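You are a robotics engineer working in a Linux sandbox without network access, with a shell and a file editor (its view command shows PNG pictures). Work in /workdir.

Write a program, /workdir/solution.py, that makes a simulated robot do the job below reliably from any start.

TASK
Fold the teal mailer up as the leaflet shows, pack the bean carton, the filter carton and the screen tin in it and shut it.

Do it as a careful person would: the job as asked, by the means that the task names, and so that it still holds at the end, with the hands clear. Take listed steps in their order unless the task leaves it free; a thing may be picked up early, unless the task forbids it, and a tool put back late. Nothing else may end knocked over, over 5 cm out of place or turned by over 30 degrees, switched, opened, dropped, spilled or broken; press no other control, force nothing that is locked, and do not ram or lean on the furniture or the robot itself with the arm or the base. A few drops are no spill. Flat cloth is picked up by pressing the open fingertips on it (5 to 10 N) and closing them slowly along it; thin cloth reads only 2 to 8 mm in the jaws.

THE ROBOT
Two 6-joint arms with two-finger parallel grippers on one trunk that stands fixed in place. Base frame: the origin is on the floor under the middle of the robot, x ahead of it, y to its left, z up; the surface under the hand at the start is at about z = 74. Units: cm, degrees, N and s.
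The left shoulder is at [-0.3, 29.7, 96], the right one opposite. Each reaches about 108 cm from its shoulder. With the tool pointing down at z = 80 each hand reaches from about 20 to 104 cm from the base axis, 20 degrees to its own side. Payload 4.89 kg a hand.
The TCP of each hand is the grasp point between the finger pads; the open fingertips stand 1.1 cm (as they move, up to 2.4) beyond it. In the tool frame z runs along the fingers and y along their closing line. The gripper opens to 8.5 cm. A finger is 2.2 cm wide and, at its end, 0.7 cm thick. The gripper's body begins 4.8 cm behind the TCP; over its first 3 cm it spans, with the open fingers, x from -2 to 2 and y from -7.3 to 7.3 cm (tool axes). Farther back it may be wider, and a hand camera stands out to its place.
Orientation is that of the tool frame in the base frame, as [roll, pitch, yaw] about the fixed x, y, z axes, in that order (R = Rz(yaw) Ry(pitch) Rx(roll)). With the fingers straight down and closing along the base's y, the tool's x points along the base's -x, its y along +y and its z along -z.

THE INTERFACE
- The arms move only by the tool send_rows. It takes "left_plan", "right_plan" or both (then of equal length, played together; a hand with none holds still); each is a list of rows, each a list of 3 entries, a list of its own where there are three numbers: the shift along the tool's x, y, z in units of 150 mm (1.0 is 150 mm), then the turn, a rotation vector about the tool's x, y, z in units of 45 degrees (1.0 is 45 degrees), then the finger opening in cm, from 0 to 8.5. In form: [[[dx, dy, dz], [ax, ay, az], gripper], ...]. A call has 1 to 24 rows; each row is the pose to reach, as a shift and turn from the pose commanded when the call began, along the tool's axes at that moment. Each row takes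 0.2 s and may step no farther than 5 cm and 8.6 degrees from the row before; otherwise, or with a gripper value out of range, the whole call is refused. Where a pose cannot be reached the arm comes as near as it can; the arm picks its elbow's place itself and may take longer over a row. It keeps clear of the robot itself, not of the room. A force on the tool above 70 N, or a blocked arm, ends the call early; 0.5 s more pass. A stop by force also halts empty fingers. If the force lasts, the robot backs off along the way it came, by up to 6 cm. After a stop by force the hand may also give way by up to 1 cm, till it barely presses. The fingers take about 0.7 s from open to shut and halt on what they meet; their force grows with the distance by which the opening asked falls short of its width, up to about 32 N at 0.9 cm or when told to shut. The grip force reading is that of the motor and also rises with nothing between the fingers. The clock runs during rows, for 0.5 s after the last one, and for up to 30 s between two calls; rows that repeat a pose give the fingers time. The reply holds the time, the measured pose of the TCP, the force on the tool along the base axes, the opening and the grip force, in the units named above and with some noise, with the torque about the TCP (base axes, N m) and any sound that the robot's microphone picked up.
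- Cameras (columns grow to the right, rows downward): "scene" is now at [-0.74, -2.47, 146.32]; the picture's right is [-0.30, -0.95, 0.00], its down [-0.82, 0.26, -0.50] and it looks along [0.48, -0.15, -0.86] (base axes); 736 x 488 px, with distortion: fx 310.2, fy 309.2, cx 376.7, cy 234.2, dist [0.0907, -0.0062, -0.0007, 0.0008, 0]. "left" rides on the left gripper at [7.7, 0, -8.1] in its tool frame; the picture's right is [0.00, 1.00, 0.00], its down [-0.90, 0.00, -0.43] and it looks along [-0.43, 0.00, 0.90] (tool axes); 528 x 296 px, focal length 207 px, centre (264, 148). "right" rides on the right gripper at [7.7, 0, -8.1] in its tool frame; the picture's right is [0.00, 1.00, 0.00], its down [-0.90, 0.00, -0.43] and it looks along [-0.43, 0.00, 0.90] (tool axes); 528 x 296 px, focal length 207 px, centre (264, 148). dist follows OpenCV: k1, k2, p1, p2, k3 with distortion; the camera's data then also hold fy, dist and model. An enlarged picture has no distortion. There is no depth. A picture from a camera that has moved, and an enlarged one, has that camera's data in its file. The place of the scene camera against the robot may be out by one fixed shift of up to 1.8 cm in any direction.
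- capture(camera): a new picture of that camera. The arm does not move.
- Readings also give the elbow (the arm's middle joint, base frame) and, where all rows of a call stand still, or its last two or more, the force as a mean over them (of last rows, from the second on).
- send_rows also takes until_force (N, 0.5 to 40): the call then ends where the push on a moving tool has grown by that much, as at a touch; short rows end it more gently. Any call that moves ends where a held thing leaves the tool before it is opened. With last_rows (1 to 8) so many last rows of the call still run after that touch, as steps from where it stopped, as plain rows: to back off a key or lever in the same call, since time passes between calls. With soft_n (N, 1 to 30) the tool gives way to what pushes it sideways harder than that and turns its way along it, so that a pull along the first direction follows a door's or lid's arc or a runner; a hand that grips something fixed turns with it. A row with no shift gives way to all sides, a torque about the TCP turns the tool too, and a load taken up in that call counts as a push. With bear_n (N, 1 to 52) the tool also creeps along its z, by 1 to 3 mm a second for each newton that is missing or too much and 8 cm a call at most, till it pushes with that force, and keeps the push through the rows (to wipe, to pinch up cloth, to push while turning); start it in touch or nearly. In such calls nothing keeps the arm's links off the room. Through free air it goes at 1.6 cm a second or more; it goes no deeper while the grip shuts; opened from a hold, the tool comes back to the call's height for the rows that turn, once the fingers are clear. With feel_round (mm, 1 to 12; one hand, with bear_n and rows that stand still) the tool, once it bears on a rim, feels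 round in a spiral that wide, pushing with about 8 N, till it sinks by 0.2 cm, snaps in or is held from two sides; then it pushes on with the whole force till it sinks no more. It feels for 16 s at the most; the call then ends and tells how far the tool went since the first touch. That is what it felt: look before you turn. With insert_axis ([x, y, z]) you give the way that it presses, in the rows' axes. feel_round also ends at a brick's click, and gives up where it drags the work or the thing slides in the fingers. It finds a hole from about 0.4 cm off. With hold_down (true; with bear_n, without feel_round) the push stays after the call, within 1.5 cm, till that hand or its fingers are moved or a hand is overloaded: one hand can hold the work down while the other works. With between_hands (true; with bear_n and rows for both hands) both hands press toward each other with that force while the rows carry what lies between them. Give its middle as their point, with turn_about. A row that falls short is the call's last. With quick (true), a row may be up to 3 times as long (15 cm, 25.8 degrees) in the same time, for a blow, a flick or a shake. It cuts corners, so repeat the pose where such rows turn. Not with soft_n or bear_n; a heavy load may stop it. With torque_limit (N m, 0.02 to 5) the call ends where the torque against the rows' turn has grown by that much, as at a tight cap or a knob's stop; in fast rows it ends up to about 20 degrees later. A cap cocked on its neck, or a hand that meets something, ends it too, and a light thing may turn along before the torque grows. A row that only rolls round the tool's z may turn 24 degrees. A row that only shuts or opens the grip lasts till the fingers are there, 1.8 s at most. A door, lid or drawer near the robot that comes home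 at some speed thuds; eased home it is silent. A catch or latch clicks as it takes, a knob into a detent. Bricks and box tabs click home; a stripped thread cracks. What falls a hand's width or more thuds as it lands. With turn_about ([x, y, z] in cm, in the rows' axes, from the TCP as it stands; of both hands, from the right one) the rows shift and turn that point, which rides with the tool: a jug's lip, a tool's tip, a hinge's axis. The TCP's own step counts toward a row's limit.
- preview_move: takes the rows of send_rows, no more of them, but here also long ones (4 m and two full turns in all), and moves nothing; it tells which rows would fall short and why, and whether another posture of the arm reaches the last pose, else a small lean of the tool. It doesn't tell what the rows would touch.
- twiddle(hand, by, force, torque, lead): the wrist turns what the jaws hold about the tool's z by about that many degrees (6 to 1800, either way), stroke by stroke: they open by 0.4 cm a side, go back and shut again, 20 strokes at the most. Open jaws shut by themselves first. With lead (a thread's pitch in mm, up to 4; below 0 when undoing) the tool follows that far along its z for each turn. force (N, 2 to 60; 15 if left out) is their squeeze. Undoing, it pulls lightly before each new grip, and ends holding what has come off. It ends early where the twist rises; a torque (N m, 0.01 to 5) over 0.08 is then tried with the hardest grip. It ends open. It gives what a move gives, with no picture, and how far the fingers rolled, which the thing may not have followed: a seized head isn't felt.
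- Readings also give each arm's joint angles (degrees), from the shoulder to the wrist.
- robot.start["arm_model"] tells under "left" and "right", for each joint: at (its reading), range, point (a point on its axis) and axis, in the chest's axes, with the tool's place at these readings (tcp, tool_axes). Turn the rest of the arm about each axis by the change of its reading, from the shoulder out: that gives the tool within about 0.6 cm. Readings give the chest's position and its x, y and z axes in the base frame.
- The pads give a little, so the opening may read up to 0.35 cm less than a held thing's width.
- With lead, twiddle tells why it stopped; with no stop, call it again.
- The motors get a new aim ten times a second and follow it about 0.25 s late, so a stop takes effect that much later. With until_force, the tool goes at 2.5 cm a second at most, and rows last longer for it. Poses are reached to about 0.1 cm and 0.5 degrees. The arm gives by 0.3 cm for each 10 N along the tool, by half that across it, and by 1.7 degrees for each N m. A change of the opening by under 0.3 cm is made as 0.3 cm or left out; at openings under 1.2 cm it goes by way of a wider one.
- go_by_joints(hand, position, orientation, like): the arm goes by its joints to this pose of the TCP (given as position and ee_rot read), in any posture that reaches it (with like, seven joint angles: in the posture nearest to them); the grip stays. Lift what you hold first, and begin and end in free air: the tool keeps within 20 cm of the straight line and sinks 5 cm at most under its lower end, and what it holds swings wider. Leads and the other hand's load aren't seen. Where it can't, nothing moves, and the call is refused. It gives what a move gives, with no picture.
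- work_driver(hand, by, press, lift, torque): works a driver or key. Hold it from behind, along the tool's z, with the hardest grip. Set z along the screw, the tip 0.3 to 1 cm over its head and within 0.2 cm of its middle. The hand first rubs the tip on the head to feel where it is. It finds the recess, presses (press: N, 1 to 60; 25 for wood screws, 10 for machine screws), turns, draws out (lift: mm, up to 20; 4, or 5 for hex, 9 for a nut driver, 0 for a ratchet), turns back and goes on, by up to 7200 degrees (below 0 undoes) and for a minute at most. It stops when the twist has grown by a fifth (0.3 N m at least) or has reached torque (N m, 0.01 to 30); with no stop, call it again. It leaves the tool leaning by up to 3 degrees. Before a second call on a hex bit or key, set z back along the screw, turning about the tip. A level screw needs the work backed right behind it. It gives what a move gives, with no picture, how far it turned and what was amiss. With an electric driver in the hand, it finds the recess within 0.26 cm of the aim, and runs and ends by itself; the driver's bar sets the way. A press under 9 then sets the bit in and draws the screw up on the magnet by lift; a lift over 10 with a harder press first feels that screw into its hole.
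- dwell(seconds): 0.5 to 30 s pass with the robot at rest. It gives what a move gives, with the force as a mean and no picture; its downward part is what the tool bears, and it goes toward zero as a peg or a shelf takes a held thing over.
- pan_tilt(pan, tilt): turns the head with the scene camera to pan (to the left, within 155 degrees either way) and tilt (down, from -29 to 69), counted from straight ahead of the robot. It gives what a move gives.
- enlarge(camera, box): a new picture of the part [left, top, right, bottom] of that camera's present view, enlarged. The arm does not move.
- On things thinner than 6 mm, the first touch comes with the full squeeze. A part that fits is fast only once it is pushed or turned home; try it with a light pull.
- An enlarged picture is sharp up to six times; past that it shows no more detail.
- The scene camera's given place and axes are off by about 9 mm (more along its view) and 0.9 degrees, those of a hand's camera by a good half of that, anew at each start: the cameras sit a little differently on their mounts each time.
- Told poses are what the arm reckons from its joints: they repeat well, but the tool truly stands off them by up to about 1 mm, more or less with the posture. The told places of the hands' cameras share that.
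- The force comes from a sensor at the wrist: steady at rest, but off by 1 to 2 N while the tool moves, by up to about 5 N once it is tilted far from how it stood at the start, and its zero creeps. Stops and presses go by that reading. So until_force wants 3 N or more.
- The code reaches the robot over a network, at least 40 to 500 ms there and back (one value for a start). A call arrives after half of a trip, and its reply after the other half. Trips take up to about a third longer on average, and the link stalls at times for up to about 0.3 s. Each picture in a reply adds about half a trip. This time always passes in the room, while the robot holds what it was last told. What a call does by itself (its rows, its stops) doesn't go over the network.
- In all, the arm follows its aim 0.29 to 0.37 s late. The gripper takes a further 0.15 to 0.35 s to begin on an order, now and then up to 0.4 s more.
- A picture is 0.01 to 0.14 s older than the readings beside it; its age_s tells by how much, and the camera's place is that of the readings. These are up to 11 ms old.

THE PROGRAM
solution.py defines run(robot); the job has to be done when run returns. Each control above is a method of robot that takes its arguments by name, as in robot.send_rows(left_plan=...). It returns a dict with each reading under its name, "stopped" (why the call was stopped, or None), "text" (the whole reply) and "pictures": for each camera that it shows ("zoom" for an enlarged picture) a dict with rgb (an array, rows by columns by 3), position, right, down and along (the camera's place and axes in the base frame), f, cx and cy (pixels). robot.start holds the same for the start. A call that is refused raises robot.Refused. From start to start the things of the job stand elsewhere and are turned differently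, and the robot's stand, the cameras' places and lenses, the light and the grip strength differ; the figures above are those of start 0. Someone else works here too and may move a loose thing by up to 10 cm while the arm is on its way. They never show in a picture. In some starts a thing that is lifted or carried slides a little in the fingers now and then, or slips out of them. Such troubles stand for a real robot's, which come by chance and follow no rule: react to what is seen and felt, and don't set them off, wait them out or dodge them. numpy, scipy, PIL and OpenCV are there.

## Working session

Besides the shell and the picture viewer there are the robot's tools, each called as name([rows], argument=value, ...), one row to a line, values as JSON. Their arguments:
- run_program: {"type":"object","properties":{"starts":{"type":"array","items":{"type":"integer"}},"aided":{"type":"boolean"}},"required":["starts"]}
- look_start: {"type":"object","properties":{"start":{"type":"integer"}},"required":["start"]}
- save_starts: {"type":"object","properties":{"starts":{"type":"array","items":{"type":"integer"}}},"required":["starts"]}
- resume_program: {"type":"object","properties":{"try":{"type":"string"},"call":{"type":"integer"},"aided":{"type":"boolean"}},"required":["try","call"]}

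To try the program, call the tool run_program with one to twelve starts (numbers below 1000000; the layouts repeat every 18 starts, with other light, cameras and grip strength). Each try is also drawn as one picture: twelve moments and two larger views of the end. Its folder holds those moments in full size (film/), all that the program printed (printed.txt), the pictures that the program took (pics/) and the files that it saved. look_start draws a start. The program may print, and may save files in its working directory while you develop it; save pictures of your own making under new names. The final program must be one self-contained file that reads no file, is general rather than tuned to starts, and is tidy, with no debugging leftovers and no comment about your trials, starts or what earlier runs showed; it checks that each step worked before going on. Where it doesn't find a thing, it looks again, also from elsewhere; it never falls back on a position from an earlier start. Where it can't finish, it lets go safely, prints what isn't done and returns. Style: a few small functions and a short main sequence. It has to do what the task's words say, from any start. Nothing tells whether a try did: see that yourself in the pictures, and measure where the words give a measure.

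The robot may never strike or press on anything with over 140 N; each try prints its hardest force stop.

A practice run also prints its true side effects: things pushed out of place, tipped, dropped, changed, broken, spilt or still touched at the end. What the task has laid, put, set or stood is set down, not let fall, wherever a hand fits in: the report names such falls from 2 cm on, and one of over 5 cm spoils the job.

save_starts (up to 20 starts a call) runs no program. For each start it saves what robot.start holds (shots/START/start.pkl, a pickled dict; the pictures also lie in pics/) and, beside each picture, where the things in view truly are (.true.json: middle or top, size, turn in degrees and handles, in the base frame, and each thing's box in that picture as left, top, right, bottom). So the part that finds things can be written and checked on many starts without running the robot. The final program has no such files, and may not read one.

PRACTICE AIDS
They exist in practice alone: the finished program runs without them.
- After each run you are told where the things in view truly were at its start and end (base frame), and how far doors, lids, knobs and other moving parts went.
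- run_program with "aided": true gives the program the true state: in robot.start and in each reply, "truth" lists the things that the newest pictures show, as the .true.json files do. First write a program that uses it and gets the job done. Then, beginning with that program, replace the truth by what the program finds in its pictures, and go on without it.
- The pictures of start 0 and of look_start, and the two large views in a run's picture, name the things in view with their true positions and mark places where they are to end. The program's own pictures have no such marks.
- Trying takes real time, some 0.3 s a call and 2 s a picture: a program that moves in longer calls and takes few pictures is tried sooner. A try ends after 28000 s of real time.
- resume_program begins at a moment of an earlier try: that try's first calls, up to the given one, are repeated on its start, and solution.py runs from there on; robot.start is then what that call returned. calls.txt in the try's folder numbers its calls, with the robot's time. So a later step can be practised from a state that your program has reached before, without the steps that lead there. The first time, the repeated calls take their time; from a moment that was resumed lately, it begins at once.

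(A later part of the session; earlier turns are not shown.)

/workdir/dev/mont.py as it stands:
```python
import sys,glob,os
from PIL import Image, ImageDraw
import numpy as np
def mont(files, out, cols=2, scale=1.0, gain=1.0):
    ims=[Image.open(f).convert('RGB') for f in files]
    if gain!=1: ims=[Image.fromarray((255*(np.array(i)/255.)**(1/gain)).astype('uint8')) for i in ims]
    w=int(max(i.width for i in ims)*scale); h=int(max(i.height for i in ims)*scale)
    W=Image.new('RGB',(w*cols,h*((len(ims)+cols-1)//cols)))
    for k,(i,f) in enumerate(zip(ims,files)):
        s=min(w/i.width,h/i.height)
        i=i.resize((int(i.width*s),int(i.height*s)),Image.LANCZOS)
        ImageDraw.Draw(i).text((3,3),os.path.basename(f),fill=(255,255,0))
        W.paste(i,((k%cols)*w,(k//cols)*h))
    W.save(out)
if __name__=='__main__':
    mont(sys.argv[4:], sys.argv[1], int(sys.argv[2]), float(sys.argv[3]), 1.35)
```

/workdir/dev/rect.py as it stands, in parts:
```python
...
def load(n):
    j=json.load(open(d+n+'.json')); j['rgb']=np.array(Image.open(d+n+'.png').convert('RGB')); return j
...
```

View /tmp/m.png

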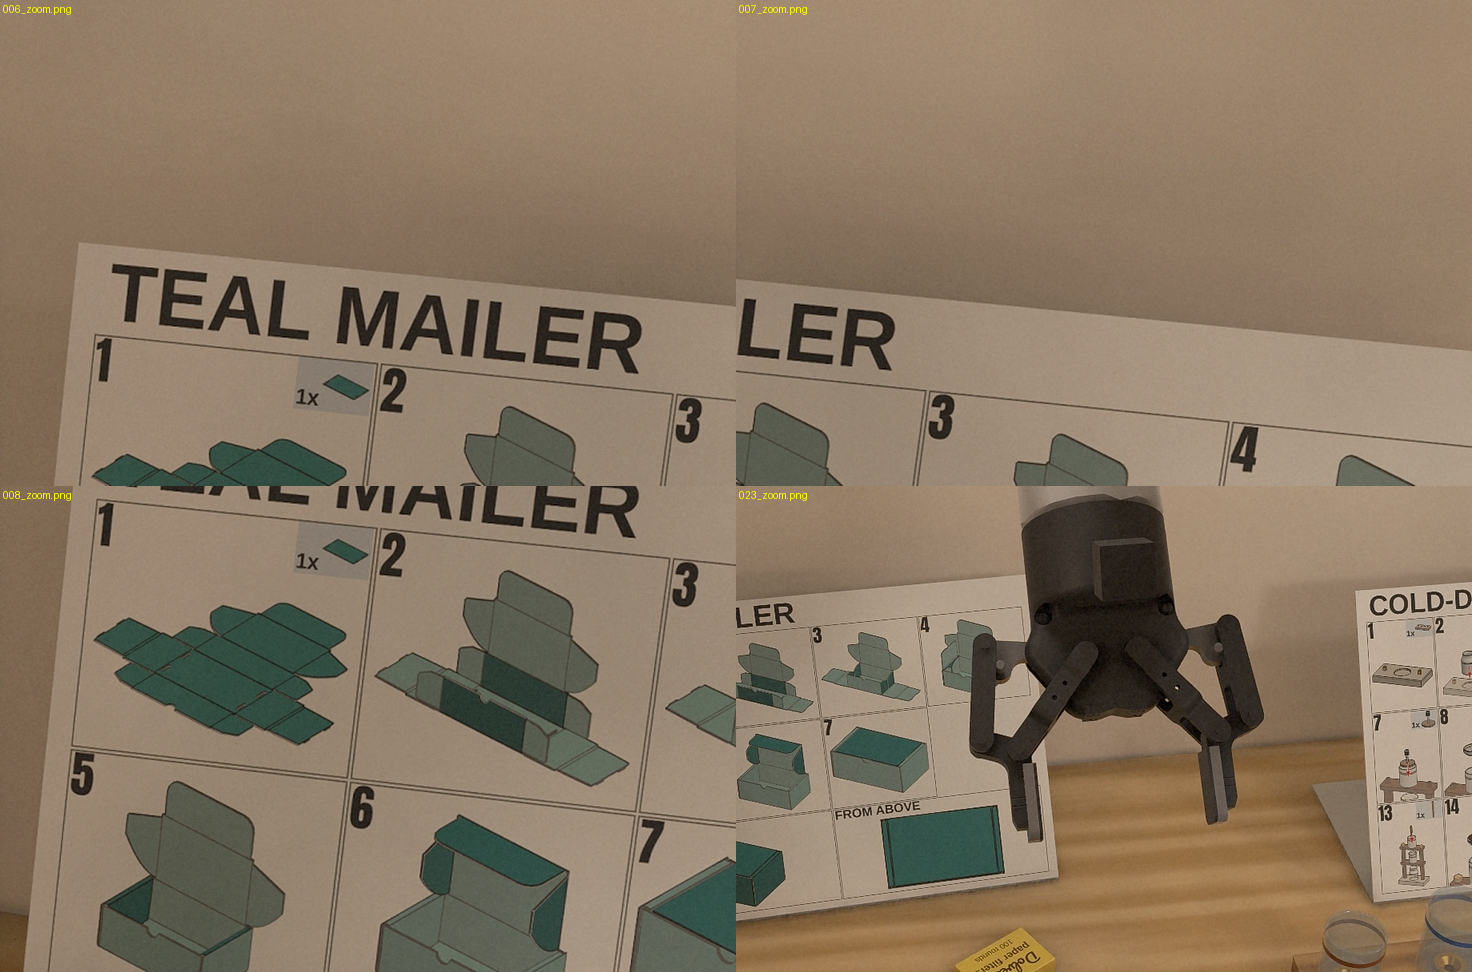

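View /tmp/rect2.png

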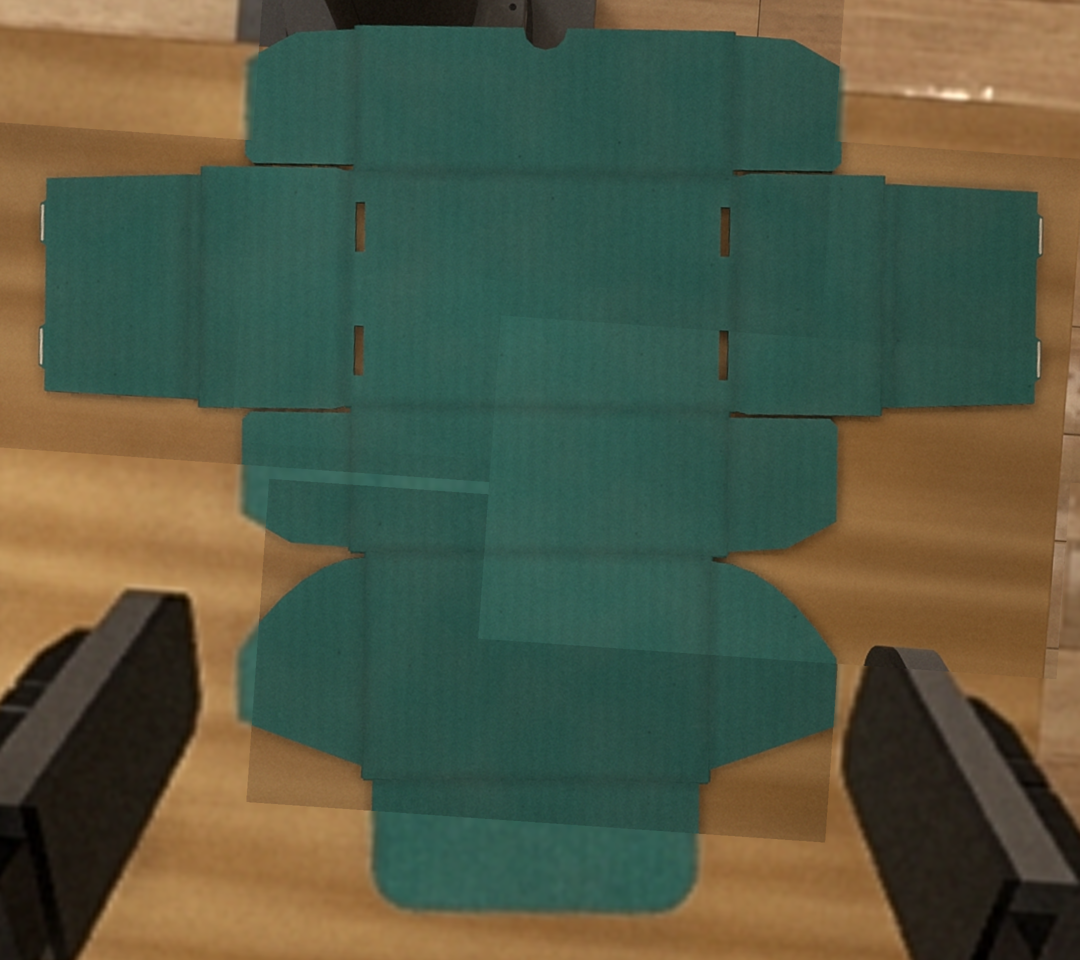

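```bash
cd /workdir; python3 -c "
import pickle,json,numpy as np
s=pickle.load(open('shots/0/start.pkl','rb'))
print([k for k in s]); 
am=s['arm_model']
for h in ('left','right'):
    print(h, type(am[h]))
    for k,v in (am[h].items() if isinstance(am[h],dict) else enumerate(am[h])):
        if isinstance(v,list) and isinstance(v[0],dict):
            for j in v: print('  ',j)
        else: print('  ',k,v)
for n in range(18):
    t=json.load(open(f'shots/{n}/pics/000_scene.true.json')); t=t['things'] if isinstance(t,dict) else t
    d={th['name']:th for th in t}; m=d['teal mailer']; a=np.radians(m['yaw']+90); F=np.array([[np.cos(a),-np.sin(a)],[np.sin(a),np.cos(a)]])
    s=pickle.load(open(f'shots/{n}/start.pkl','rb'))
    print(n,m['centre'][:2],m['yaw']+90,[(k[:4],list(np.round(F.T@(np.array(d[k]['centre'][:2])-m['centre'][:2]),0).astype(int).tolist())) for k in ('bean carton','filter carton','screen tin','brew glass','coffee flask','flask funnel') if k in d], np.round(s['left_position']), np.round(s['right_position']))
"; cat runs/013_start6/printed.txt | head -0; python3 dev/mont.py /tmp/m.png 4 0.62 shots/{0,1,2,3,4,5,6,7,8,9,10,11,12,13,14,15}/pics/000_scene.png
```

```text
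['stopped', 'text', 'time', 'left_position', 'left_ee_rot', 'left_wrist_force', 'left_wrist_torque', 'left_finger_gap', 'left_gripper_force', 'left_joint angles', 'left_elbow', 'right_position', 'right_ee_rot', 'right_wrist_force', 'right_wrist_torque', 'right_finger_gap', 'right_gripper_force', 'right_joint angles', 'right_elbow', 'chest position', 'chest axes', 'head pan, tilt', 'pictures', 'arm_model']
left <class 'dict'>
   at [27.35, 21.56, 0.0, 84.67, 106.25, 89.99, 27.36]
   range [[-170.0, 170.0], [-95.0, 112.0], [0.0, 0.0], [2.0, 164.0], [-66.0, 273.0], [-170.0, 170.0], [-175.0, 175.0]]
   point [[6.0, 42.0, 0.0], [-0.34, 29.74, 0.0], [-0.34, 29.74, 0.0], [19.55, 34.2, 39.53], [52.98, 16.91, 28.57], [47.15, 5.63, 28.57], [56.03, 1.04, 18.57]]
   axis [[0.0, 0.0, -1.0], [0.4594, 0.8882, 0.0], [0.0, 0.0, 0.0], [0.4594, 0.8882, 0.0], [-0.4594, -0.8882, 0.0], [0.8882, -0.4594, 0.0003], [-0.0002, 0.0002, 1.0]]
   slides [False, False, False, False, False, False, False]
   tcp [56.04, 1.03, 4.37]
   tool_axes [[-1.0, -0.0003, -0.0002], [-0.0003, 1.0, -0.0002], [0.0002, -0.0002, -1.0]]
right <class 'dict'>
   at [-24.07, -6.47, 0.0, 116.04, 109.48, 90.05, -24.11]
   range [[-170.0, 170.0], [-95.0, 112.0], [0.0, 0.0], [2.0, 164.0], [-66.0, 273.0], [-170.0, 170.0], [-175.0, 175.0]]
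   point [[6.0, -42.0, 0.0], [11.63, -29.4, 0.0], [11.63, -29.4, 0.0], [1.92, -39.41, 42.23], [35.64, -54.47, 29.1], [40.82, -42.88, 29.1], [49.93, -46.96, 19.08]]
   axis [[0.0, 0.0, 1.0], [0.4079, 0.913, 0.0], [0.0, 0.0, 0.0], [0.4079, 0.913, 0.0], [-0.4079, -0.913, 0.0], [-0.913, 0.4079, 0.0016], [-0.0019, -0.0002, -1.0]]
   slides [False, False, False, False, False, False, False]
   tcp [49.9, -46.96, 4.88]
   tool_axes [[-1.0, -0.0007, 0.0019], [-0.0007, 1.0, -0.0002], [-0.0019, -0.0002, -1.0]]
0 [36.6, 3.5] -21.0 [('bean', [8, -33]), ('filt', [16, -26]), ('scre', [30, -26]), ('brew', [34, -37]), ('coff', [25, -41]), ('flas', [15, -45])] [ 56.   1. 100.] [ 50. -47. 101.]
1 [45.8, -4.3] 17.0 [('bean', [-14, -26]), ('filt', [5, -32]), ('scre', [15, -24]), ('brew', [7, -43]), ('coff', [-3, -40]), ('flas', [-12, -37])] [ 56.  -1. 103.] [ 54. -41. 104.]
2 [34.7, 18.6] 15.0 [('bean', [-7, -42]), ('filt', [10, -38]), ('scre', [-4, -34]), ('brew', [6, -56]), ('coff', [-3, -53])] [ 59.  22. 106.] [ 56. -24. 105.]
3 [53.8, 15.4] 21.0 [('bean', [-17, -26]), ('filt', [1, -34]), ('scre', [13, -21]), ('brew', [-1, -47]), ('coff', [-10, -43])] [ 57.  21. 106.] [ 67. -19. 104.]
4 [34.3, 27.3] -25.0 [('bean', [23, -33]), ('filt', [33, -14]), ('scre', [23, -22]), ('brew', [38, -44])] [ 51.  37. 108.] [64. -7. 98.]
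5 [56.6, 9.1] 26.0 [('bean', [-22, -15]), ('filt', [-17, -29]), ('scre', [7, -35]), ('brew', [-9, -49]), ('coff', [-18, -44]), ('flas', [-27, -40])] [ 53.  18. 105.] [ 61. -29. 106.]
6 [45.7, 12.1] -13.0 [('bean', [1, -38]), ('filt', [17, -23]), ('scre', [16, -41]), ('brew', [27, -51]), ('coff', [17, -53])] [ 54.  14. 104.] [ 60. -30. 106.]
7 [38.2, 20.2] 7.0 [('bean', [-2, -34]), ('filt', [9, -32]), ('scre', [15, -18]), ('brew', [11, -45]), ('coff', [2, -44])] [ 65.  37. 107.] [ 55. -10. 105.]
8 [43.9, 18.3] 4.0 [('bean', [-3, -38]), ('filt', [28, -25]), ('scre', [15, -32]), ('brew', [18, -53]), ('coff', [8, -53])] [62. 25. 98.] [ 72. -32.  97.]
9 [37.0, 11.6] 8.0 [('bean', [8, -34]), ('filt', [5, -43]), ('scre', [-8, -35]), ('brew', [16, -53]), ('coff', [6, -52])] [ 54.  16. 105.] [ 64. -33. 101.]
10 [45.3, 8.1] 18.0 [('bean', [-15, -28]), ('filt', [16, -34]), ('scre', [-9, -40]), ('brew', [3, -55]), ('coff', [-7, -52])] [ 59.   9. 100.] [ 56. -32. 102.]
11 [53.9, 26.1] 12.0 [('bean', [-9, -40]), ('filt', [-13, -25]), ('scre', [12, -25]), ('brew', [4, -57]), ('coff', [-5, -55]), ('flas', [-15, -53])] [ 49.  35. 103.] [ 59. -17. 103.]
12 [52.1, 4.2] 3.0 [('bean', [-14, -23]), ('filt', [15, -34]), ('scre', [0, -34]), ('brew', [11, -43]), ('coff', [1, -43])] [ 62.   8. 103.] [ 58. -37. 106.]
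13 [41.1, 25.8] -16.0 [('bean', [24, -21]), ('filt', [5, -35]), ('scre', [19, -35]), ('brew', [33, -47])] [49. 39. 99.] [64. -8. 99.]
14 [45.3, 11.8] 5.0 [('bean', [21, -41]), ('filt', [11, -29]), ('scre', [0, -33]), ('brew', [15, -52]), ('coff', [5, -51]), ('flas', [-5, -50])] [ 63.  24. 100.] [ 58. -37. 103.]
15 [43.0, 11.9] -10.0 [('bean', [-6, -37]), ('filt', [13, -26]), ('scre', [-10, -23]), ('brew', [21, -48]), ('coff', [11, -49])] [ 65.  17. 105.] [ 58. -34. 104.]
16 [40.8, 27.4] 3.0 [('bean', [3, -39]), ('filt', [13, -30]), ('scre', [16, -41]), ('brew', [11, -57]), ('coff', [1, -56])] [ 61.  38. 103.] [ 62.  -7. 102.]
17 [42.7, 2.4] 8.0 [('bean', [-7, -32]), ('filt', [13, -21]), ('scre', [15, -34]), ('brew', [11, -48]), ('coff', [1, -47])] [65. 10. 99.] [ 58. -51. 106.]
```

View /tmp/m.png

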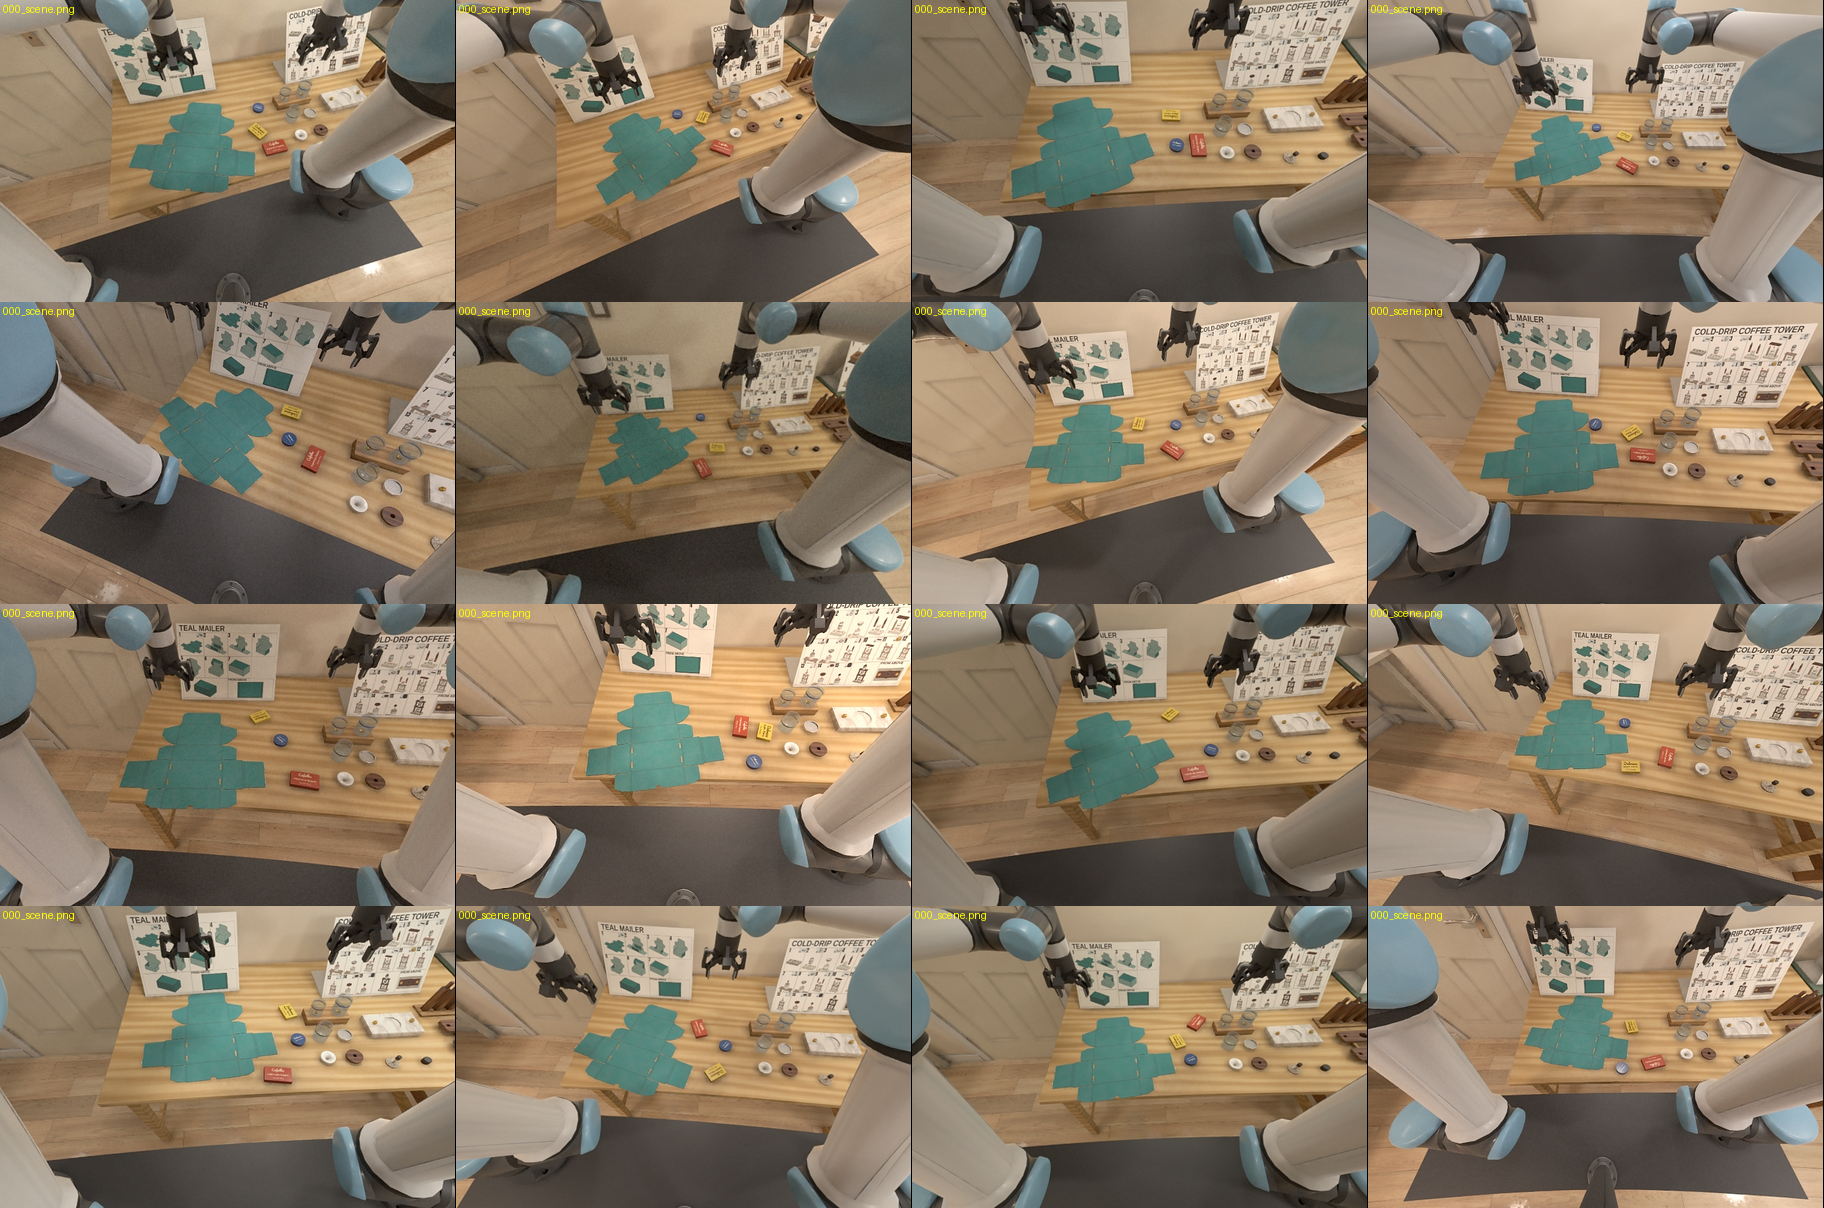

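```bash
cd /workdir; cat > dev/lib.py <<'EOF'
import numpy as np
import cv2
from scipy.spatial.transform import Rotation as Rot
np.set_printoptions(precision=2, suppress=True, linewidth=200)
HANDS = ('left', 'right')
X, Y, Z = np.eye(3)
def vec(*v): return np.array(v, float)
def unit(v): return np.asarray(v, float) / np.linalg.norm(v)
def sind(a): return np.sin(np.radians(a))
def cosd(a): return np.cos(np.radians(a))
def turn(axis, deg): return Rot.from_rotvec(unit(axis) * deg, degrees=True).as_matrix()
def rot_of(e): return Rot.from_euler('xyz', e, degrees=True).as_matrix()
def aim(along, camera):
    z = unit(along); x = unit(camera - z * (camera @ z))
    return np.column_stack([x, np.cross(z, x), z])
def reach(gap): return np.sqrt(5.75**2 - (gap / 2 - 0.57)**2) - 3.3
def key(point, R, gap, dx=0.0, dy=0.0, dz=0.0):
    """Pose with the spot (dx, dy, dz) from the middle of the fingertips at point."""
    return np.asarray(point, float) - R @ vec(dx, dy, reach(gap) + dz), R, gap
DOWN = aim(-Z, -X)

class Rig:
    def __init__(s, robot):
        s.r = robot; s.last = robot.start; s.pose = {}; s.gap = {}
        for h in HANDS:
            s.sync(h); s.gap[h] = float(np.clip(robot.start[h + '_finger_gap'], 0, 8.5))
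        s.O = np.zeros(3); s.F = np.eye(3)
    def frame(s, x, y, yaw, z=74.0): s.O = vec(x, y, z); s.F = turn(Z, yaw)
    def sync(s, h): s.pose[h] = (np.array(s.last[h + '_position'], float), rot_of(s.last[h + '_ee_rot']))
    def force(s, h): return s.F.T @ np.array(s.last[h + '_wrist_force'])
    def now(s, h):
        p, R = s.pose[h]; return s.F.T @ (p - s.O), s.F.T @ R, s.gap[h]
    def tip(s, h, dx=0, dy=0):
        R = rot_of(s.last[h + '_ee_rot'])
        return s.F.T @ (np.array(s.last[h + '_position']) + R @ vec(dx, dy, reach(s.gap[h])) - s.O)
    def play(s, paths, step=4.0, astep=7.5, **kw):
        cur = {h: (*s.pose[h], s.gap[h]) for h in paths}; dense = {h: [] for h in paths}
        for k in range(len(next(iter(paths.values())))):
            to = {h: (s.O + s.F @ paths[h][k][0], s.F @ paths[h][k][1], paths[h][k][2]) for h in paths}
            rv = {h: Rot.from_matrix(cur[h][1].T @ to[h][1]).as_rotvec(degrees=True) for h in paths}
            n = max(1, *(int(np.ceil(max(np.linalg.norm(to[h][0] - cur[h][0]) / step, np.linalg.norm(rv[h]) / astep))) for h in paths))
            for h in paths:
                (p0, R0, _), (p, _, g) = cur[h], to[h]
                dense[h] += [(p0 + (p - p0) * i / n, R0 @ Rot.from_rotvec(rv[h] * i / n, degrees=True).as_matrix(), g) for i in range(1, n + 1)]
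            cur = to
        for i in range(0, len(next(iter(dense.values()))), 24):
            plans = {}
            for h in paths:
                pa, Ra = s.pose[h]
                plans[h + '_plan'] = [[list(Ra.T @ (q - pa) / 15), list(Rot.from_matrix(Ra.T @ Q).as_rotvec(degrees=True) / 45), float(g)] for q, Q, g in dense[h][i:i + 24]]
            s.last = s.r.send_rows(**plans, **kw)
            for h in paths:
                q, Q, s.gap[h] = dense[h][i:i + 24][-1]; s.pose[h] = (q, Q)
            extra = [l for l in s.last['text'].split('\n') if any(w in l.lower() for w in ('sound', 'click', 'thud', 'short', 'heard'))]
            if extra: print('   TEXT', s.last['time'], extra)
            if s.last['stopped'] or 'bear_n' in kw:
                if s.last['stopped'] and 'as much as was asked' not in s.last['stopped']: print('   stopped:', s.last['time'], s.last['stopped'])
                for h in paths: s.sync(h)
                if s.last['stopped']: break
        return s.last
    def go(s, h, *keys, **kw): return s.play({h: keys}, **kw)
    def shift(s, h, d, gap=None, **kw):
        p, R, g = s.now(h); return s.go(h, (p + np.asarray(d, float), R, g if gap is None else gap), **kw)
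    def log(s, tag, h): print(tag, h[0], 't', s.last['time'], 'tip', s.tip(h), 'F', s.force(h), 'gap', s.last[h + '_finger_gap'], '|', angles(s.last))
def proj(pic, P):
    d = np.array(P, float) - np.array(pic['position'])
    x, y = d @ pic['right'] / (d @ pic['along']), d @ pic['down'] / (d @ pic['along'])
    k = pic.get('dist', [0] * 5); r2 = x * x + y * y; s = 1 + k[0] * r2 + k[1] * r2 * r2
    return np.array([pic['cx'] + pic['f'] * x * s, pic['cy'] + pic.get('fy', pic['f']) * y * s])
def zoom(robot, cam, pic, P, w):
    u = proj(pic, P); H, W = pic['rgb'].shape[:2]; h = w * H / W
    u = np.clip(u, [w / 2, h / 2], [W - w / 2, H - h / 2])
    return robot.enlarge(camera=cam, box=[int(u[0] - w / 2), int(u[1] - h / 2), int(u[0] + w / 2), int(u[1] + h / 2)])
def things(r):
    t = r.get('truth', []); t = t['things'] if isinstance(t, dict) else t
    return {th['name']: th for th in t}
def angles(r):
    t = things(r); m = t.get('teal mailer', {})
    return ' '.join(f"{''.join(w[0] for w in n.split()[2:])}={th['now']:.0f}" for n, th in sorted(t.items()) if 'now' in th and 'mailer' in n and abs(th['now']) > 0.5) + f" @{m.get('centre')} {m.get('yaw')} {m.get('tilt')}"
EOF
cat dev/lib.py > solution.py; cat >> solution.py <<'EOF'

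def run(robot):
    g = Rig(robot)
    m = things(robot.start)['teal mailer']
    g.frame(m['centre'][0], m['centre'][1], m['yaw'] + 90)
    pic = robot.start['pictures']['scene']
    def look(P=(0, 0, 4), w=200):
        g.last = zoom(robot, 'scene', pic, g.O + g.F @ vec(*P), w); print('LOOK', angles(g.last))
    def hold(h, k):
        g.go(h, (k[0] + 1.5 * Z, *k[1:])); g.shift(h, -3 * Z, until_force=4); g.shift(h, 0 * Z, bear_n=26, hold_down=True); g.log('hold', h)
    def paddle(h, H, u, L, cam, gap, t, height):
        """A = finger at +w side, at H + t*w"""
        w = np.cross(u, Z); R0 = aim(-Z, cam * u); sy = np.sign(R0[:, 1] @ w); span = gap + 0.8
        def pose(P, pitch=0, roll=0, yaw=0, on=1):
            R = turn(w, -pitch) @ turn(Z, -yaw) @ turn(u, -roll) @ R0
            return key(P, R, gap, -cam * 1.1, on * sy * (gap / 2 + 0.8))
        P = H + t * w + (L + 0.7) * u; P[2] = 0
        k = pose(P + 8 * Z, yaw=4); print('B at', k[0] + k[1] @ vec(-cam * 1.1, -sy * (gap / 2 + .8), reach(gap)), 'A', P)
        g.go(h, k, pose(P + 0.7 * Z, yaw=4)); g.shift(h, -2.2 * Z, until_force=3); g.log('table', h)
        g.shift(h, -1.6 * u, until_force=4); g.log('edge', h)
        E = g.tip(h, -cam * 1.1, sy * (gap / 2 + 0.8)); print(E)
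        def arc(z, pre): return E + z * Z - (L - np.sqrt(L * L - z * z) + pre) * u
        pre = 0.4
        g.go(h, *[pose(arc(z, pre), yaw=4) for z in (0, 0, *np.linspace(0, height, 6)[1:])]); g.log('lifted', h)
        Q = arc(height, pre)
        g.go(h, *[pose(Q, roll=r, yaw=4) for r in (3, 6, 9, 11)]); g.log('rolled', h)
        Qb = Q - (span + .8) * cosd(11) * w - (span + .8) * sind(11) * Z
        g.go(h, pose(Q, roll=11, yaw=2), pose(Q, roll=11), pose(Qb, roll=11, yaw=-2, on=-1), pose(Qb, roll=11, yaw=-4, on=-1)); g.log('handed', h)
        g.go(h, *[pose(Qb, roll=r, yaw=-4, on=-1) for r in (7, 3, 0)], pose(Qb, on=-1)); g.log('level', h)
        mid = (Qb + (span + .8) / 2 * w - H) @ w
        def push(a, phi, L=L, s=1.6, t=mid):
            b = min(90, a + phi); r = L - s * sind(b); d = 0.15 + s * cosd(b)
            T = H + t * w + r * (u * cosd(a) + Z * sind(a)) - d * (Z * cosd(a) - u * sind(a))
            return key(T, turn(w, -phi) @ R0, gap, -cam * 1.1)
        return push, np.degrees(np.arcsin(height / L))
    if m['yaw'] == -103:
        g.go('right', key((-16, -10, 14), DOWN, 8.5))
        hold('left', key((2.5, 3.0, 0.3), turn(Y, 35) @ DOWN, 8.5, -1.1))
        push, a0 = paddle('right', vec(-5.9, 0, 0.15), -X, 7.2, 1, 5.0, -2.0, 2.4)
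        g.go('right', push(25, 6), push(32, 13), push(40, 20)); g.log('pushed', 'right')
        prev = 40
        for top, wait in ((90, 0), (120, 0), (145, 0), (145, 10), (160, 0)):
            ks = [push(a, min(20, 165 - a), t=-5.4) for a in [*range(prev, top, 10), top]]
            g.go('right', *ks, ks[-1], ks[-1]); g.log(f'top {top}', 'right')
            if wait: g.last = robot.dwell(seconds=wait); g.log(' waited', 'right')
            prev = top - 75
            g.go('right', *[push(a, min(20, 165 - a), t=-5.4) for a in [*range(top, prev, -10), prev, prev, prev]]); g.log('  rest', 'right')
        g.last = robot.dwell(seconds=15); g.log('later', 'right')
        look()
    else:
        g.go('right', key((20, -12, 20), DOWN, 8.5))
        hold('left', key((0, 16.8, 0.3), aim(turn(X, -30) @ -Z, Y), 8.5, 1.1))
        look((15, 0, 4), 200)
        push, a0 = paddle('right', vec(5.9, 0, 0.15), X, 25.2, -1, 5.0, 1.0, 2.4)
        for a, phi in ((10, 0), (15, 0), (22, 0), (30, 5), (40, 12), (50, 20), (60, 25), (75, 25), (90, 25)):
            g.go('right', push(a, phi, L=24.3, s=2.2)); g.log(f'a {a}', 'right')
        look((5, 0, 10))
EOF
```

```text
(no output)
```

run_program(starts=[6,14], aided=true)

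```text
start 6: the program ran to its end; ended at 82 s after 25 calls; force stops 0; side effects: gift box is still touched; picture: runs/014_start6/film.png
truly, at the start (base frame, cm): teal mailer middle [45.7, 12.1, 74.1], turned -103.0 degrees; bean carton middle [38.2, -25.0, 74.9], turned -144.0 degrees; teal mailer inside top [46.1, 12.0, 74.3], turned -103.0 degrees; filter carton middle [56.9, -13.8, 74.8], turned -25.0 degrees; screen tin middle [51.8, -31.6, 74.8], turned 41.0 degrees; brew glass middle [60.1, -43.5, 79.0], turned -90.0 degrees; teal mailer back wall middle [55.0, 10.0, 74.1], turned to -0.0 degrees (shut 90.0, open 0.0); teal mailer left back ear middle [57.5, 21.9, 74.1], turned to 0.0 degrees (shut 90.0, open 0.0); teal mailer lid middle [64.2, 8.0, 74.1], turned to -0.0 degrees (shut 90.0, open 0.0); teal mailer left outer wall middle [48.6, 25.3, 74.1], turned to -0.0 degrees (shut 90.0, open 0.0); teal mailer left lid wing middle [66.6, 19.2, 74.1], turned to 0.0 degrees (shut 90.0, open 0.0); coffee flask middle [50.1, -43.6, 77.9], turned -90.0 degrees; teal mailer right back ear middle [52.2, -1.8, 74.1], turned to 0.0 degrees (shut 90.0, open 0.0); teal mailer left wall top middle [49.5, 29.2, 74.1], turned to 0.0 degrees (shut 90.0, open 0.0); water tank middle [60.1, -52.7, 79.6], turned -90.0 degrees; teal mailer front wall middle [36.4, 14.2, 74.1], turned to 0.0 degrees (shut 90.0, open 0.0)
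truly, at the end (base frame, cm): teal mailer middle [45.6, 12.1, 74.1], turned -102.0 degrees; bean carton middle [38.2, -25.0, 74.9], turned -144.0 degrees; teal mailer inside top [46.0, 12.0, 74.3], turned -102.0 degrees; filter carton middle [56.9, -13.8, 74.8], turned -25.0 degrees; screen tin middle [51.8, -31.6, 74.8], turned 41.0 degrees; teal mailer front wall middle [39.8, 13.4, 77.8], turned to 89.2 degrees (shut 90.0, open 0.0); teal mailer right front ear middle [36.0, 2.1, 77.6], turned to -29.5 degrees (shut 90.0, open 0.0); teal mailer back wall middle [54.9, 10.1, 74.1], turned to 0.0 degrees (shut 90.0, open 0.0); teal mailer left outer wall middle [48.4, 25.3, 74.1], turned to 0.0 degrees (shut 90.0, open 0.0); teal mailer left back ear middle [57.3, 22.0, 74.2], turned to 0.0 degrees (shut 90.0, open 0.0); teal mailer left front ear middle [40.9, 25.2, 77.6], turned to -29.5 degrees (shut 90.0, open 0.0); teal mailer right outer wall middle [42.8, -1.1, 74.2], turned to 0.0 degrees (shut 90.0, open 0.0); teal mailer left wall top middle [49.2, 29.2, 74.2], turned to -0.0 degrees (shut 90.0, open 0.0); teal mailer right wall top middle [42.0, -5.0, 74.2], turned to -0.0 degrees (shut 90.0, open 0.0); teal mailer right back ear middle [52.3, -1.7, 74.2], turned to 0.0 degrees (shut 90.0, open 0.0); teal mailer lid middle [64.1, 8.2, 74.2], turned to -0.0 degrees (shut 90.0, open 0.0)
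truly, parts that move: teal mailer back wall turns from 90 (shut) to 0 (open) degrees: -0 at the start, -0 to -0 on the way, 0 at the end; teal mailer left back ear turns from 90 (shut) to 0 (open) degrees: 0 at the start, 0 to 0 on the way, 0 at the end; teal mailer lid turns from 90 (shut) to 0 (open) degrees: -0 at the start, -0 to -0 on the way, -0 at the end; teal mailer left outer wall turns from 90 (shut) to 0 (open) degrees: -0 at the start, -0 to -0 on the way, 0 at the end; teal mailer left lid wing turns from 90 (shut) to 0 (open) degrees: 0 at the start, 0 to 0 on the way, 0 at the end; teal mailer right back ear turns from 90 (shut) to 0 (open) degrees: 0 at the start, 0 to 0 on the way, 0 at the end; teal mailer left wall top turns from 90 (shut) to 0 (open) degrees: 0 at the start, 0 to 0 on the way, -0 at the end; teal mailer front wall turns from 90 (shut) to 0 (open) degrees: 0 at the start, 0 to 155.4 on the way, 89.2 at the end
hold l t 8.7 tip [1.57 3.04 0.82] F [ 4.96  0.74 13.6 ] gap 8.55 |  @[45.6, 12.1, 74.1] -103.0 0
B at [-14.26  -8.58   8.  ] A [-13.8  -2.    0. ]
table r t 11.9 tip [-15.13  -5.29  -0.03] F [ 1.48 -0.17  1.1 ] gap 5.04 |  @[45.6, 12.1, 74.1] -103.0 0
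edge r t 13.3 tip [-14.6   -5.32   0.  ] F [-0.58  1.61 -0.3 ] gap 5.04 |  @[45.6, 12.1, 74.1] -103.0 0
[-13.27  -2.11   0.  ]
lifted r t 15.7 tip [-14.18  -5.3    2.32] F [-8.43 -0.82 -1.8 ] gap 5.01 | fw=18 @[45.6, 12.1, 74.1] -103.0 0
rolled r t 17.3 tip [-14.16  -5.22   1.75] F [-9.81  0.71  0.4 ] gap 5.01 | fw=18 @[45.6, 12.1, 74.1] -103.0 0
handed r t 19.1 tip [-14.12  -5.37   1.69] F [-9.23 -0.49  0.4 ] gap 5.04 | fw=18 @[45.6, 12.1, 74.1] -102.0 0
level r t 20.7 tip [-13.96  -5.38   1.07] F [-11.49  -2.24   0.7 ] gap 5.01 | fw=17 @[45.6, 12.1, 74.1] -102.0 0
pushed r t 22.2 tip [-12.29  -5.25   2.82] F [-7.09 -0.41  1.  ] gap 5.04 | fw=37 @[45.7, 12.1, 74.1] -102.0 0
top 90 r t 24.7 tip [-7.22 -5.29  5.39] F [-2.25  1.74 -0.5 ] gap 5.04 | fw=88 @[45.7, 12.1, 74.1] -102.0 0
  rest r t 27.8 tip [-13.26  -5.26   0.35] F [ 4.8  -1.25  9.4 ] gap 5.08 | fw=44 @[45.7, 12.1, 74.1] -102.0 0
top 120 r t 31.5 tip [-4.37 -5.27  4.74] F [-2.1   0.64 -0.2 ] gap 5.04 | fw=119 @[45.7, 12.1, 74.1] -102.0 0
  rest r t 34.6 tip [-11.61  -5.32   3.23] F [ 1.33  0.92 -0.1 ] gap 5.01 | fw=61 @[45.6, 12.1, 74.1] -102.0 0
top 145 r t 38.2 tip [-2.64 -5.25  3.35] F [-5.79  0.61  4.7 ] gap 5.08 | fw=141 lfe=-12 rfe=-12 @[45.6, 12.1, 74.1] -102.0 0
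  rest r t 41.3 tip [-9.03 -5.36  4.93] F [ 0.72  0.88 -0.2 ] gap 5.04 | fw=74 lfe=-1 rfe=-1 @[45.6, 12.1, 74.1] -102.0 0
top 145 r t 44.4 tip [-2.64 -5.3   3.35] F [-5.59  1.99  4.9 ] gap 5.04 | fw=141 lfe=-12 rfe=-12 @[45.6, 12.1, 74.1] -102.0 0
 waited r t 55.2 tip [-2.61 -5.32  3.33] F [-5.19  1.57  4.5 ] gap 5.04 | fw=141 lfe=-13 rfe=-13 @[45.6, 12.1, 74.1] -102.0 0
  rest r t 58.3 tip [-8.99 -5.34  4.98] F [ 1.32  0.51 -0.5 ] gap 5.04 | fw=84 lfe=-1 rfe=-1 @[45.6, 12.1, 74.1] -102.0 0
top 160 r t 62.6 tip [-1.82 -5.33  2.32] F [-1.6   0.25  6.9 ] gap 6.01 | fw=155 lfe=-60 rfe=-60 @[45.6, 12.1, 74.1] -102.0 0
  rest r t 65.9 tip [-7.53 -5.3   5.35] F [ 1.4   1.04 -0.6 ] gap 5.01 | fw=89 lfe=-30 rfe=-30 @[45.6, 12.1, 74.1] -102.0 0
later r t 81.7 tip [-7.55 -5.32  5.36] F [ 1.48  1.16 -0.8 ] gap 5.01 | fw=89 lfe=-30 rfe=-30 @[45.6, 12.1, 74.1] -102.0 0
LOOK fw=89 lfe=-30 rfe=-30 @[45.6, 12.1, 74.1] -102.0 0

start 14: the program ran to its end; ended at 32 s after 22 calls; force stops 0; side effects: gift box left side is still touched; picture: runs/014_start14/film.png
truly, at the start (base frame, cm): teal mailer middle [45.3, 11.8, 74.1], turned -85.0 degrees; bean carton middle [70.0, -27.3, 74.9], turned 141.0 degrees; teal mailer inside top [45.7, 11.9, 74.3], turned -85.0 degrees; filter carton middle [58.4, -16.4, 74.8], turned 18.0 degrees; screen tin middle [48.2, -20.7, 74.8], turned 115.0 degrees; brew glass middle [65.1, -38.5, 79.0], turned -90.0 degrees; teal mailer left lid wing middle [63.1, 24.9, 74.1], turned to 0.0 degrees (shut 90.0, open 0.0); coffee flask middle [55.1, -38.6, 77.9], turned -90.0 degrees; water tank middle [65.1, -47.7, 79.6], turned -90.0 degrees; teal mailer left back ear middle [53.5, 24.8, 74.1], turned to 0.0 degrees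 (shut 90.0, open 0.0); teal mailer lid middle [64.1, 13.6, 74.1], turned to -0.0 degrees (shut 90.0, open 0.0); glass rack middle [65.1, -43.1, 75.7], turned -90.0 degrees; teal mailer tuck flap middle [73.1, 14.4, 74.1], turned to -0.0 degrees (shut 90.0, open 0.0); teal mailer back wall middle [54.8, 12.7, 74.1], turned to -0.0 degrees (shut 90.0, open 0.0); drip sieve middle [55.1, -48.1, 74.7], turned -90.0 degrees; flask funnel middle [45.1, -38.6, 74.8], turned -90.0 degrees
truly, at the end (base frame, cm): teal mailer middle [45.3, 11.7, 74.2], turned -85.0 degrees; bean carton middle [70.0, -27.3, 74.9], turned 141.0 degrees; teal mailer inside top [45.7, 11.7, 74.3], turned -85.0 degrees; filter carton middle [58.4, -16.4, 74.8], turned 18.0 degrees; screen tin middle [48.2, -20.7, 74.8], turned 115.0 degrees; teal mailer left wall top middle [43.7, 29.1, 74.1], turned to 1.3 degrees (shut 90.0, open 0.0); teal mailer left outer wall middle [44.1, 25.1, 74.1], turned to -0.1 degrees (shut 90.0, open 0.0); teal mailer left inner wall middle [43.4, 33.0, 74.2], turned to -0.0 degrees (shut 90.0, open 0.0); teal mailer left back ear middle [53.6, 24.6, 74.2], turned to 0.0 degrees (shut 90.0, open 0.0); teal mailer left front ear middle [34.8, 22.9, 74.2], turned to 0.0 degrees (shut 90.0, open 0.0); teal mailer back wall middle [54.8, 12.5, 74.2], turned to -0.0 degrees (shut 90.0, open 0.0); teal mailer front wall middle [35.8, 10.8, 74.2], turned to 0.0 degrees (shut 90.0, open 0.0); teal mailer left lid wing middle [63.1, 24.8, 74.1], turned to 0.0 degrees (shut 90.0, open 0.0); teal mailer lid middle [64.2, 13.4, 74.2], turned to 0.0 degrees (shut 90.0, open 0.0); teal mailer right outer wall middle [46.5, -1.8, 74.2], turned to -0.0 degrees (shut 90.0, open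 0.0); teal mailer right back ear middle [55.8, 0.4, 74.2], turned to -0.0 degrees (shut 90.0, open 0.0)
truly, parts that move: teal mailer left lid wing turns from 90 (shut) to 0 (open) degrees: 0 at the start, 0 to 0 on the way, 0 at the end; teal mailer left back ear turns from 90 (shut) to 0 (open) degrees: 0 at the start, 0 to 0 on the way, 0 at the end; teal mailer lid turns from 90 (shut) to 0 (open) degrees: -0 at the start, -0 to -0 on the way, 0 at the end; teal mailer tuck flap turns from 90 (shut) to 0 (open) degrees: -0 at the start, -0 to -0 on the way, 0 at the end; teal mailer back wall turns from 90 (shut) to 0 (open) degrees: -0 at the start, -0 to -0 on the way, -0 at the end; teal mailer right lid wing turns from 90 (shut) to 0 (open) degrees: 0 at the start, 0 to 0 on the way, -0 at the end; teal mailer right back ear turns from 90 (shut) to 0 (open) degrees: 0 at the start, 0 to 0 on the way, -0 at the end; teal mailer right outer wall turns from 90 (shut) to 0 (open) degrees: -0 at the start, -0 to -0 on the way, -0 at the end
hold l t 8.8 tip [ 0.06 15.74  0.75] F [-1.17  6.13 15.7 ] gap 8.56 | lwt=1 @[45.3, 11.8, 74.2] -85.0 0
LOOK lwt=1 @[45.3, 11.8, 74.2] -85.0 0
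B at [32.26  5.58  8.  ] A [31.8 -1.   0. ]
   TEXT 11.0 ['right hand out of reach, approached as far as the arm can: row 6 (row 6: joint 3 at its end (1 is at the shoulder); short by 1.6 cm and 0.0 degrees)']
table r t 12.8 tip [32.05  1.16  6.49] F [0.42 0.16 0.5 ] gap 5.04 | lwt=1 @[45.3, 11.7, 74.2] -85.0 0
edge r t 14.2 tip [30.53  1.18  6.59] F [ 0.71  0.04 -0.2 ] gap 5.04 | lwt=1 @[45.3, 11.7, 74.2] -85.0 0
[29.22 -2.05  6.57]
lifted r t 16.7 tip [29.    0.04 16.93] F [ 0.12  0.19 -0.8 ] gap 5.04 | lwt=1 @[45.3, 11.7, 74.2] -85.0 0
   TEXT 18.2 ['right hand out of reach, approached as far as the arm can: row 3 (row 3: joint 3 at its end (1 is at the shoulder); short by 0.3 cm and 3.0 degrees)']
rolled r t 18.2 tip [28.81 -0.04 16.58] F [0.23 0.28 0.2 ] gap 5.04 | lwt=1 @[45.3, 11.7, 74.2] -85.0 0
handed r t 19.9 tip [28.83  0.07 16.6 ] F [-0.07  0.31  0.  ] gap 5.04 | lwt=1 @[45.3, 11.7, 74.2] -85.0 0
level r t 21.4 tip [28.58 -0.   15.95] F [ 0.2  -0.02 -0.5 ] gap 5.04 | lwt=1 @[45.3, 11.7, 74.2] -85.0 0
a 10 r t 22.5 tip [29.82  0.61 10.33] F [0.42 0.26 0.4 ] gap 5.04 | lwt=1 @[45.3, 11.7, 74.2] -85.0 0
a 15 r t 23.5 tip [29.39  0.36 12.35] F [ 0.26  0.68 -0.5 ] gap 4.99 | lwt=1 @[45.3, 11.7, 74.2] -85.0 0
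a 22 r t 24.4 tip [28.41  0.07 15.07] F [-0.26  0.42 -0.5 ] gap 4.99 | lwt=1 @[45.3, 11.7, 74.2] -85.0 0
a 30 r t 25.4 tip [26.76 -0.2  18.11] F [ 0.82  0.23 -0.6 ] gap 5.04 | lwt=1 @[45.3, 11.7, 74.2] -85.0 0
a 40 r t 27.5 tip [24.09 -0.56 21.44] F [ 0.52  0.16 -0.8 ] gap 5.04 | lwt=1 @[45.3, 11.7, 74.2] -85.0 0
   TEXT 28.8 ['right hand out of reach, approached as far as the arm can: row 2 (row 2: joint 3 at its end (1 is at the shoulder); short by 0.6 cm and 1.0 degrees)']
a 50 r t 28.8 tip [21.18 -0.78 23.79] F [ 1.4  -0.02 -1.3 ] gap 5.04 | lwt=1 @[45.3, 11.7, 74.2] -85.0 0
a 60 r t 29.9 tip [17.3  -1.06 26.12] F [ 1.09 -0.2  -1.9 ] gap 5.04 | lwt=1 @[45.3, 11.7, 74.2] -85.0 0
a 75 r t 31.0 tip [11.78 -1.23 28.2 ] F [ 2.29 -0.2  -1.7 ] gap 5.04 | lwt=1 @[45.3, 11.7, 74.2] -85.0 0
a 90 r t 32.1 tip [ 6.1  -1.33 28.84] F [ 1.42  0.18 -1.8 ] gap 5.04 | lwt=1 @[45.3, 11.7, 74.2] -85.0 0
LOOK lwt=1 @[45.3, 11.7, 74.2] -85.0 0
```

```bash
cd /workdir; python3 - <<'EOF'
s=open('solution.py').read()
i=s.index("    if m['yaw'] == -103:")
s=s[:i]+'''    if m['yaw'] in (-103, -82):
        g.go('right', key((-16, -10, 14), DOWN, 8.5))
        hold('left', key((2.5, 3.0, 0.3), turn(Y, 35) @ DOWN, 8.5, -1.1))
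        push, a0 = paddle('right', vec(-5.9, 0, 0.15), -X, 7.2, 1, 5.0, -2.0, 2.4)
        g.go('right', push(25, 6), push(32, 13), push(40, 20))
        prev = 40
        for top, wait in (((90, 5), (90, 10), (90, 30), (110, 0), (110, 30), (140, 0), (140, 30)) if m['yaw'] == -103 else ((135, 2), (135, 5), (135, 10), (135, 30), (135, 30))):
            ks = [push(a, 20, t=-5.4) for a in [*range(prev, top, 10), top]]
            g.go('right', *ks)
            if wait: g.last = robot.dwell(seconds=wait)
            g.log(f'top {top} {wait}', 'right')
            prev = int(top * 0.42)
            g.go('right', *[push(a, 20, t=-5.4) for a in [*range(top, prev, -10), prev, prev, prev]]); g.log('  rest', 'right')
    else:
        g.go('left', key((20, 12, 20), DOWN, 8.5))
        hold('right', key((0, -16.8, 0.3), aim(turn(X, 30) @ -Z, -Y), 8.5, 1.1))
        push, a0 = paddle('left', vec(5.9, 0, 0.15), X, 25.2, -1, 5.0, 6.0, 2.4)
        for a, phi in ((10, 0), (15, 0), (22, 0), (30, 5), (40, 12), (50, 20), (60, 25), (75, 25), (90, 25)):
            g.go('left', push(a, phi, L=24.3, s=2.2)); g.log(f'a {a}', 'left')
            if a in (15, 40, 90): look((15, 0, 4))
'''
open('solution.py','w').write(s)
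EOF
```

```text
(no output)
```

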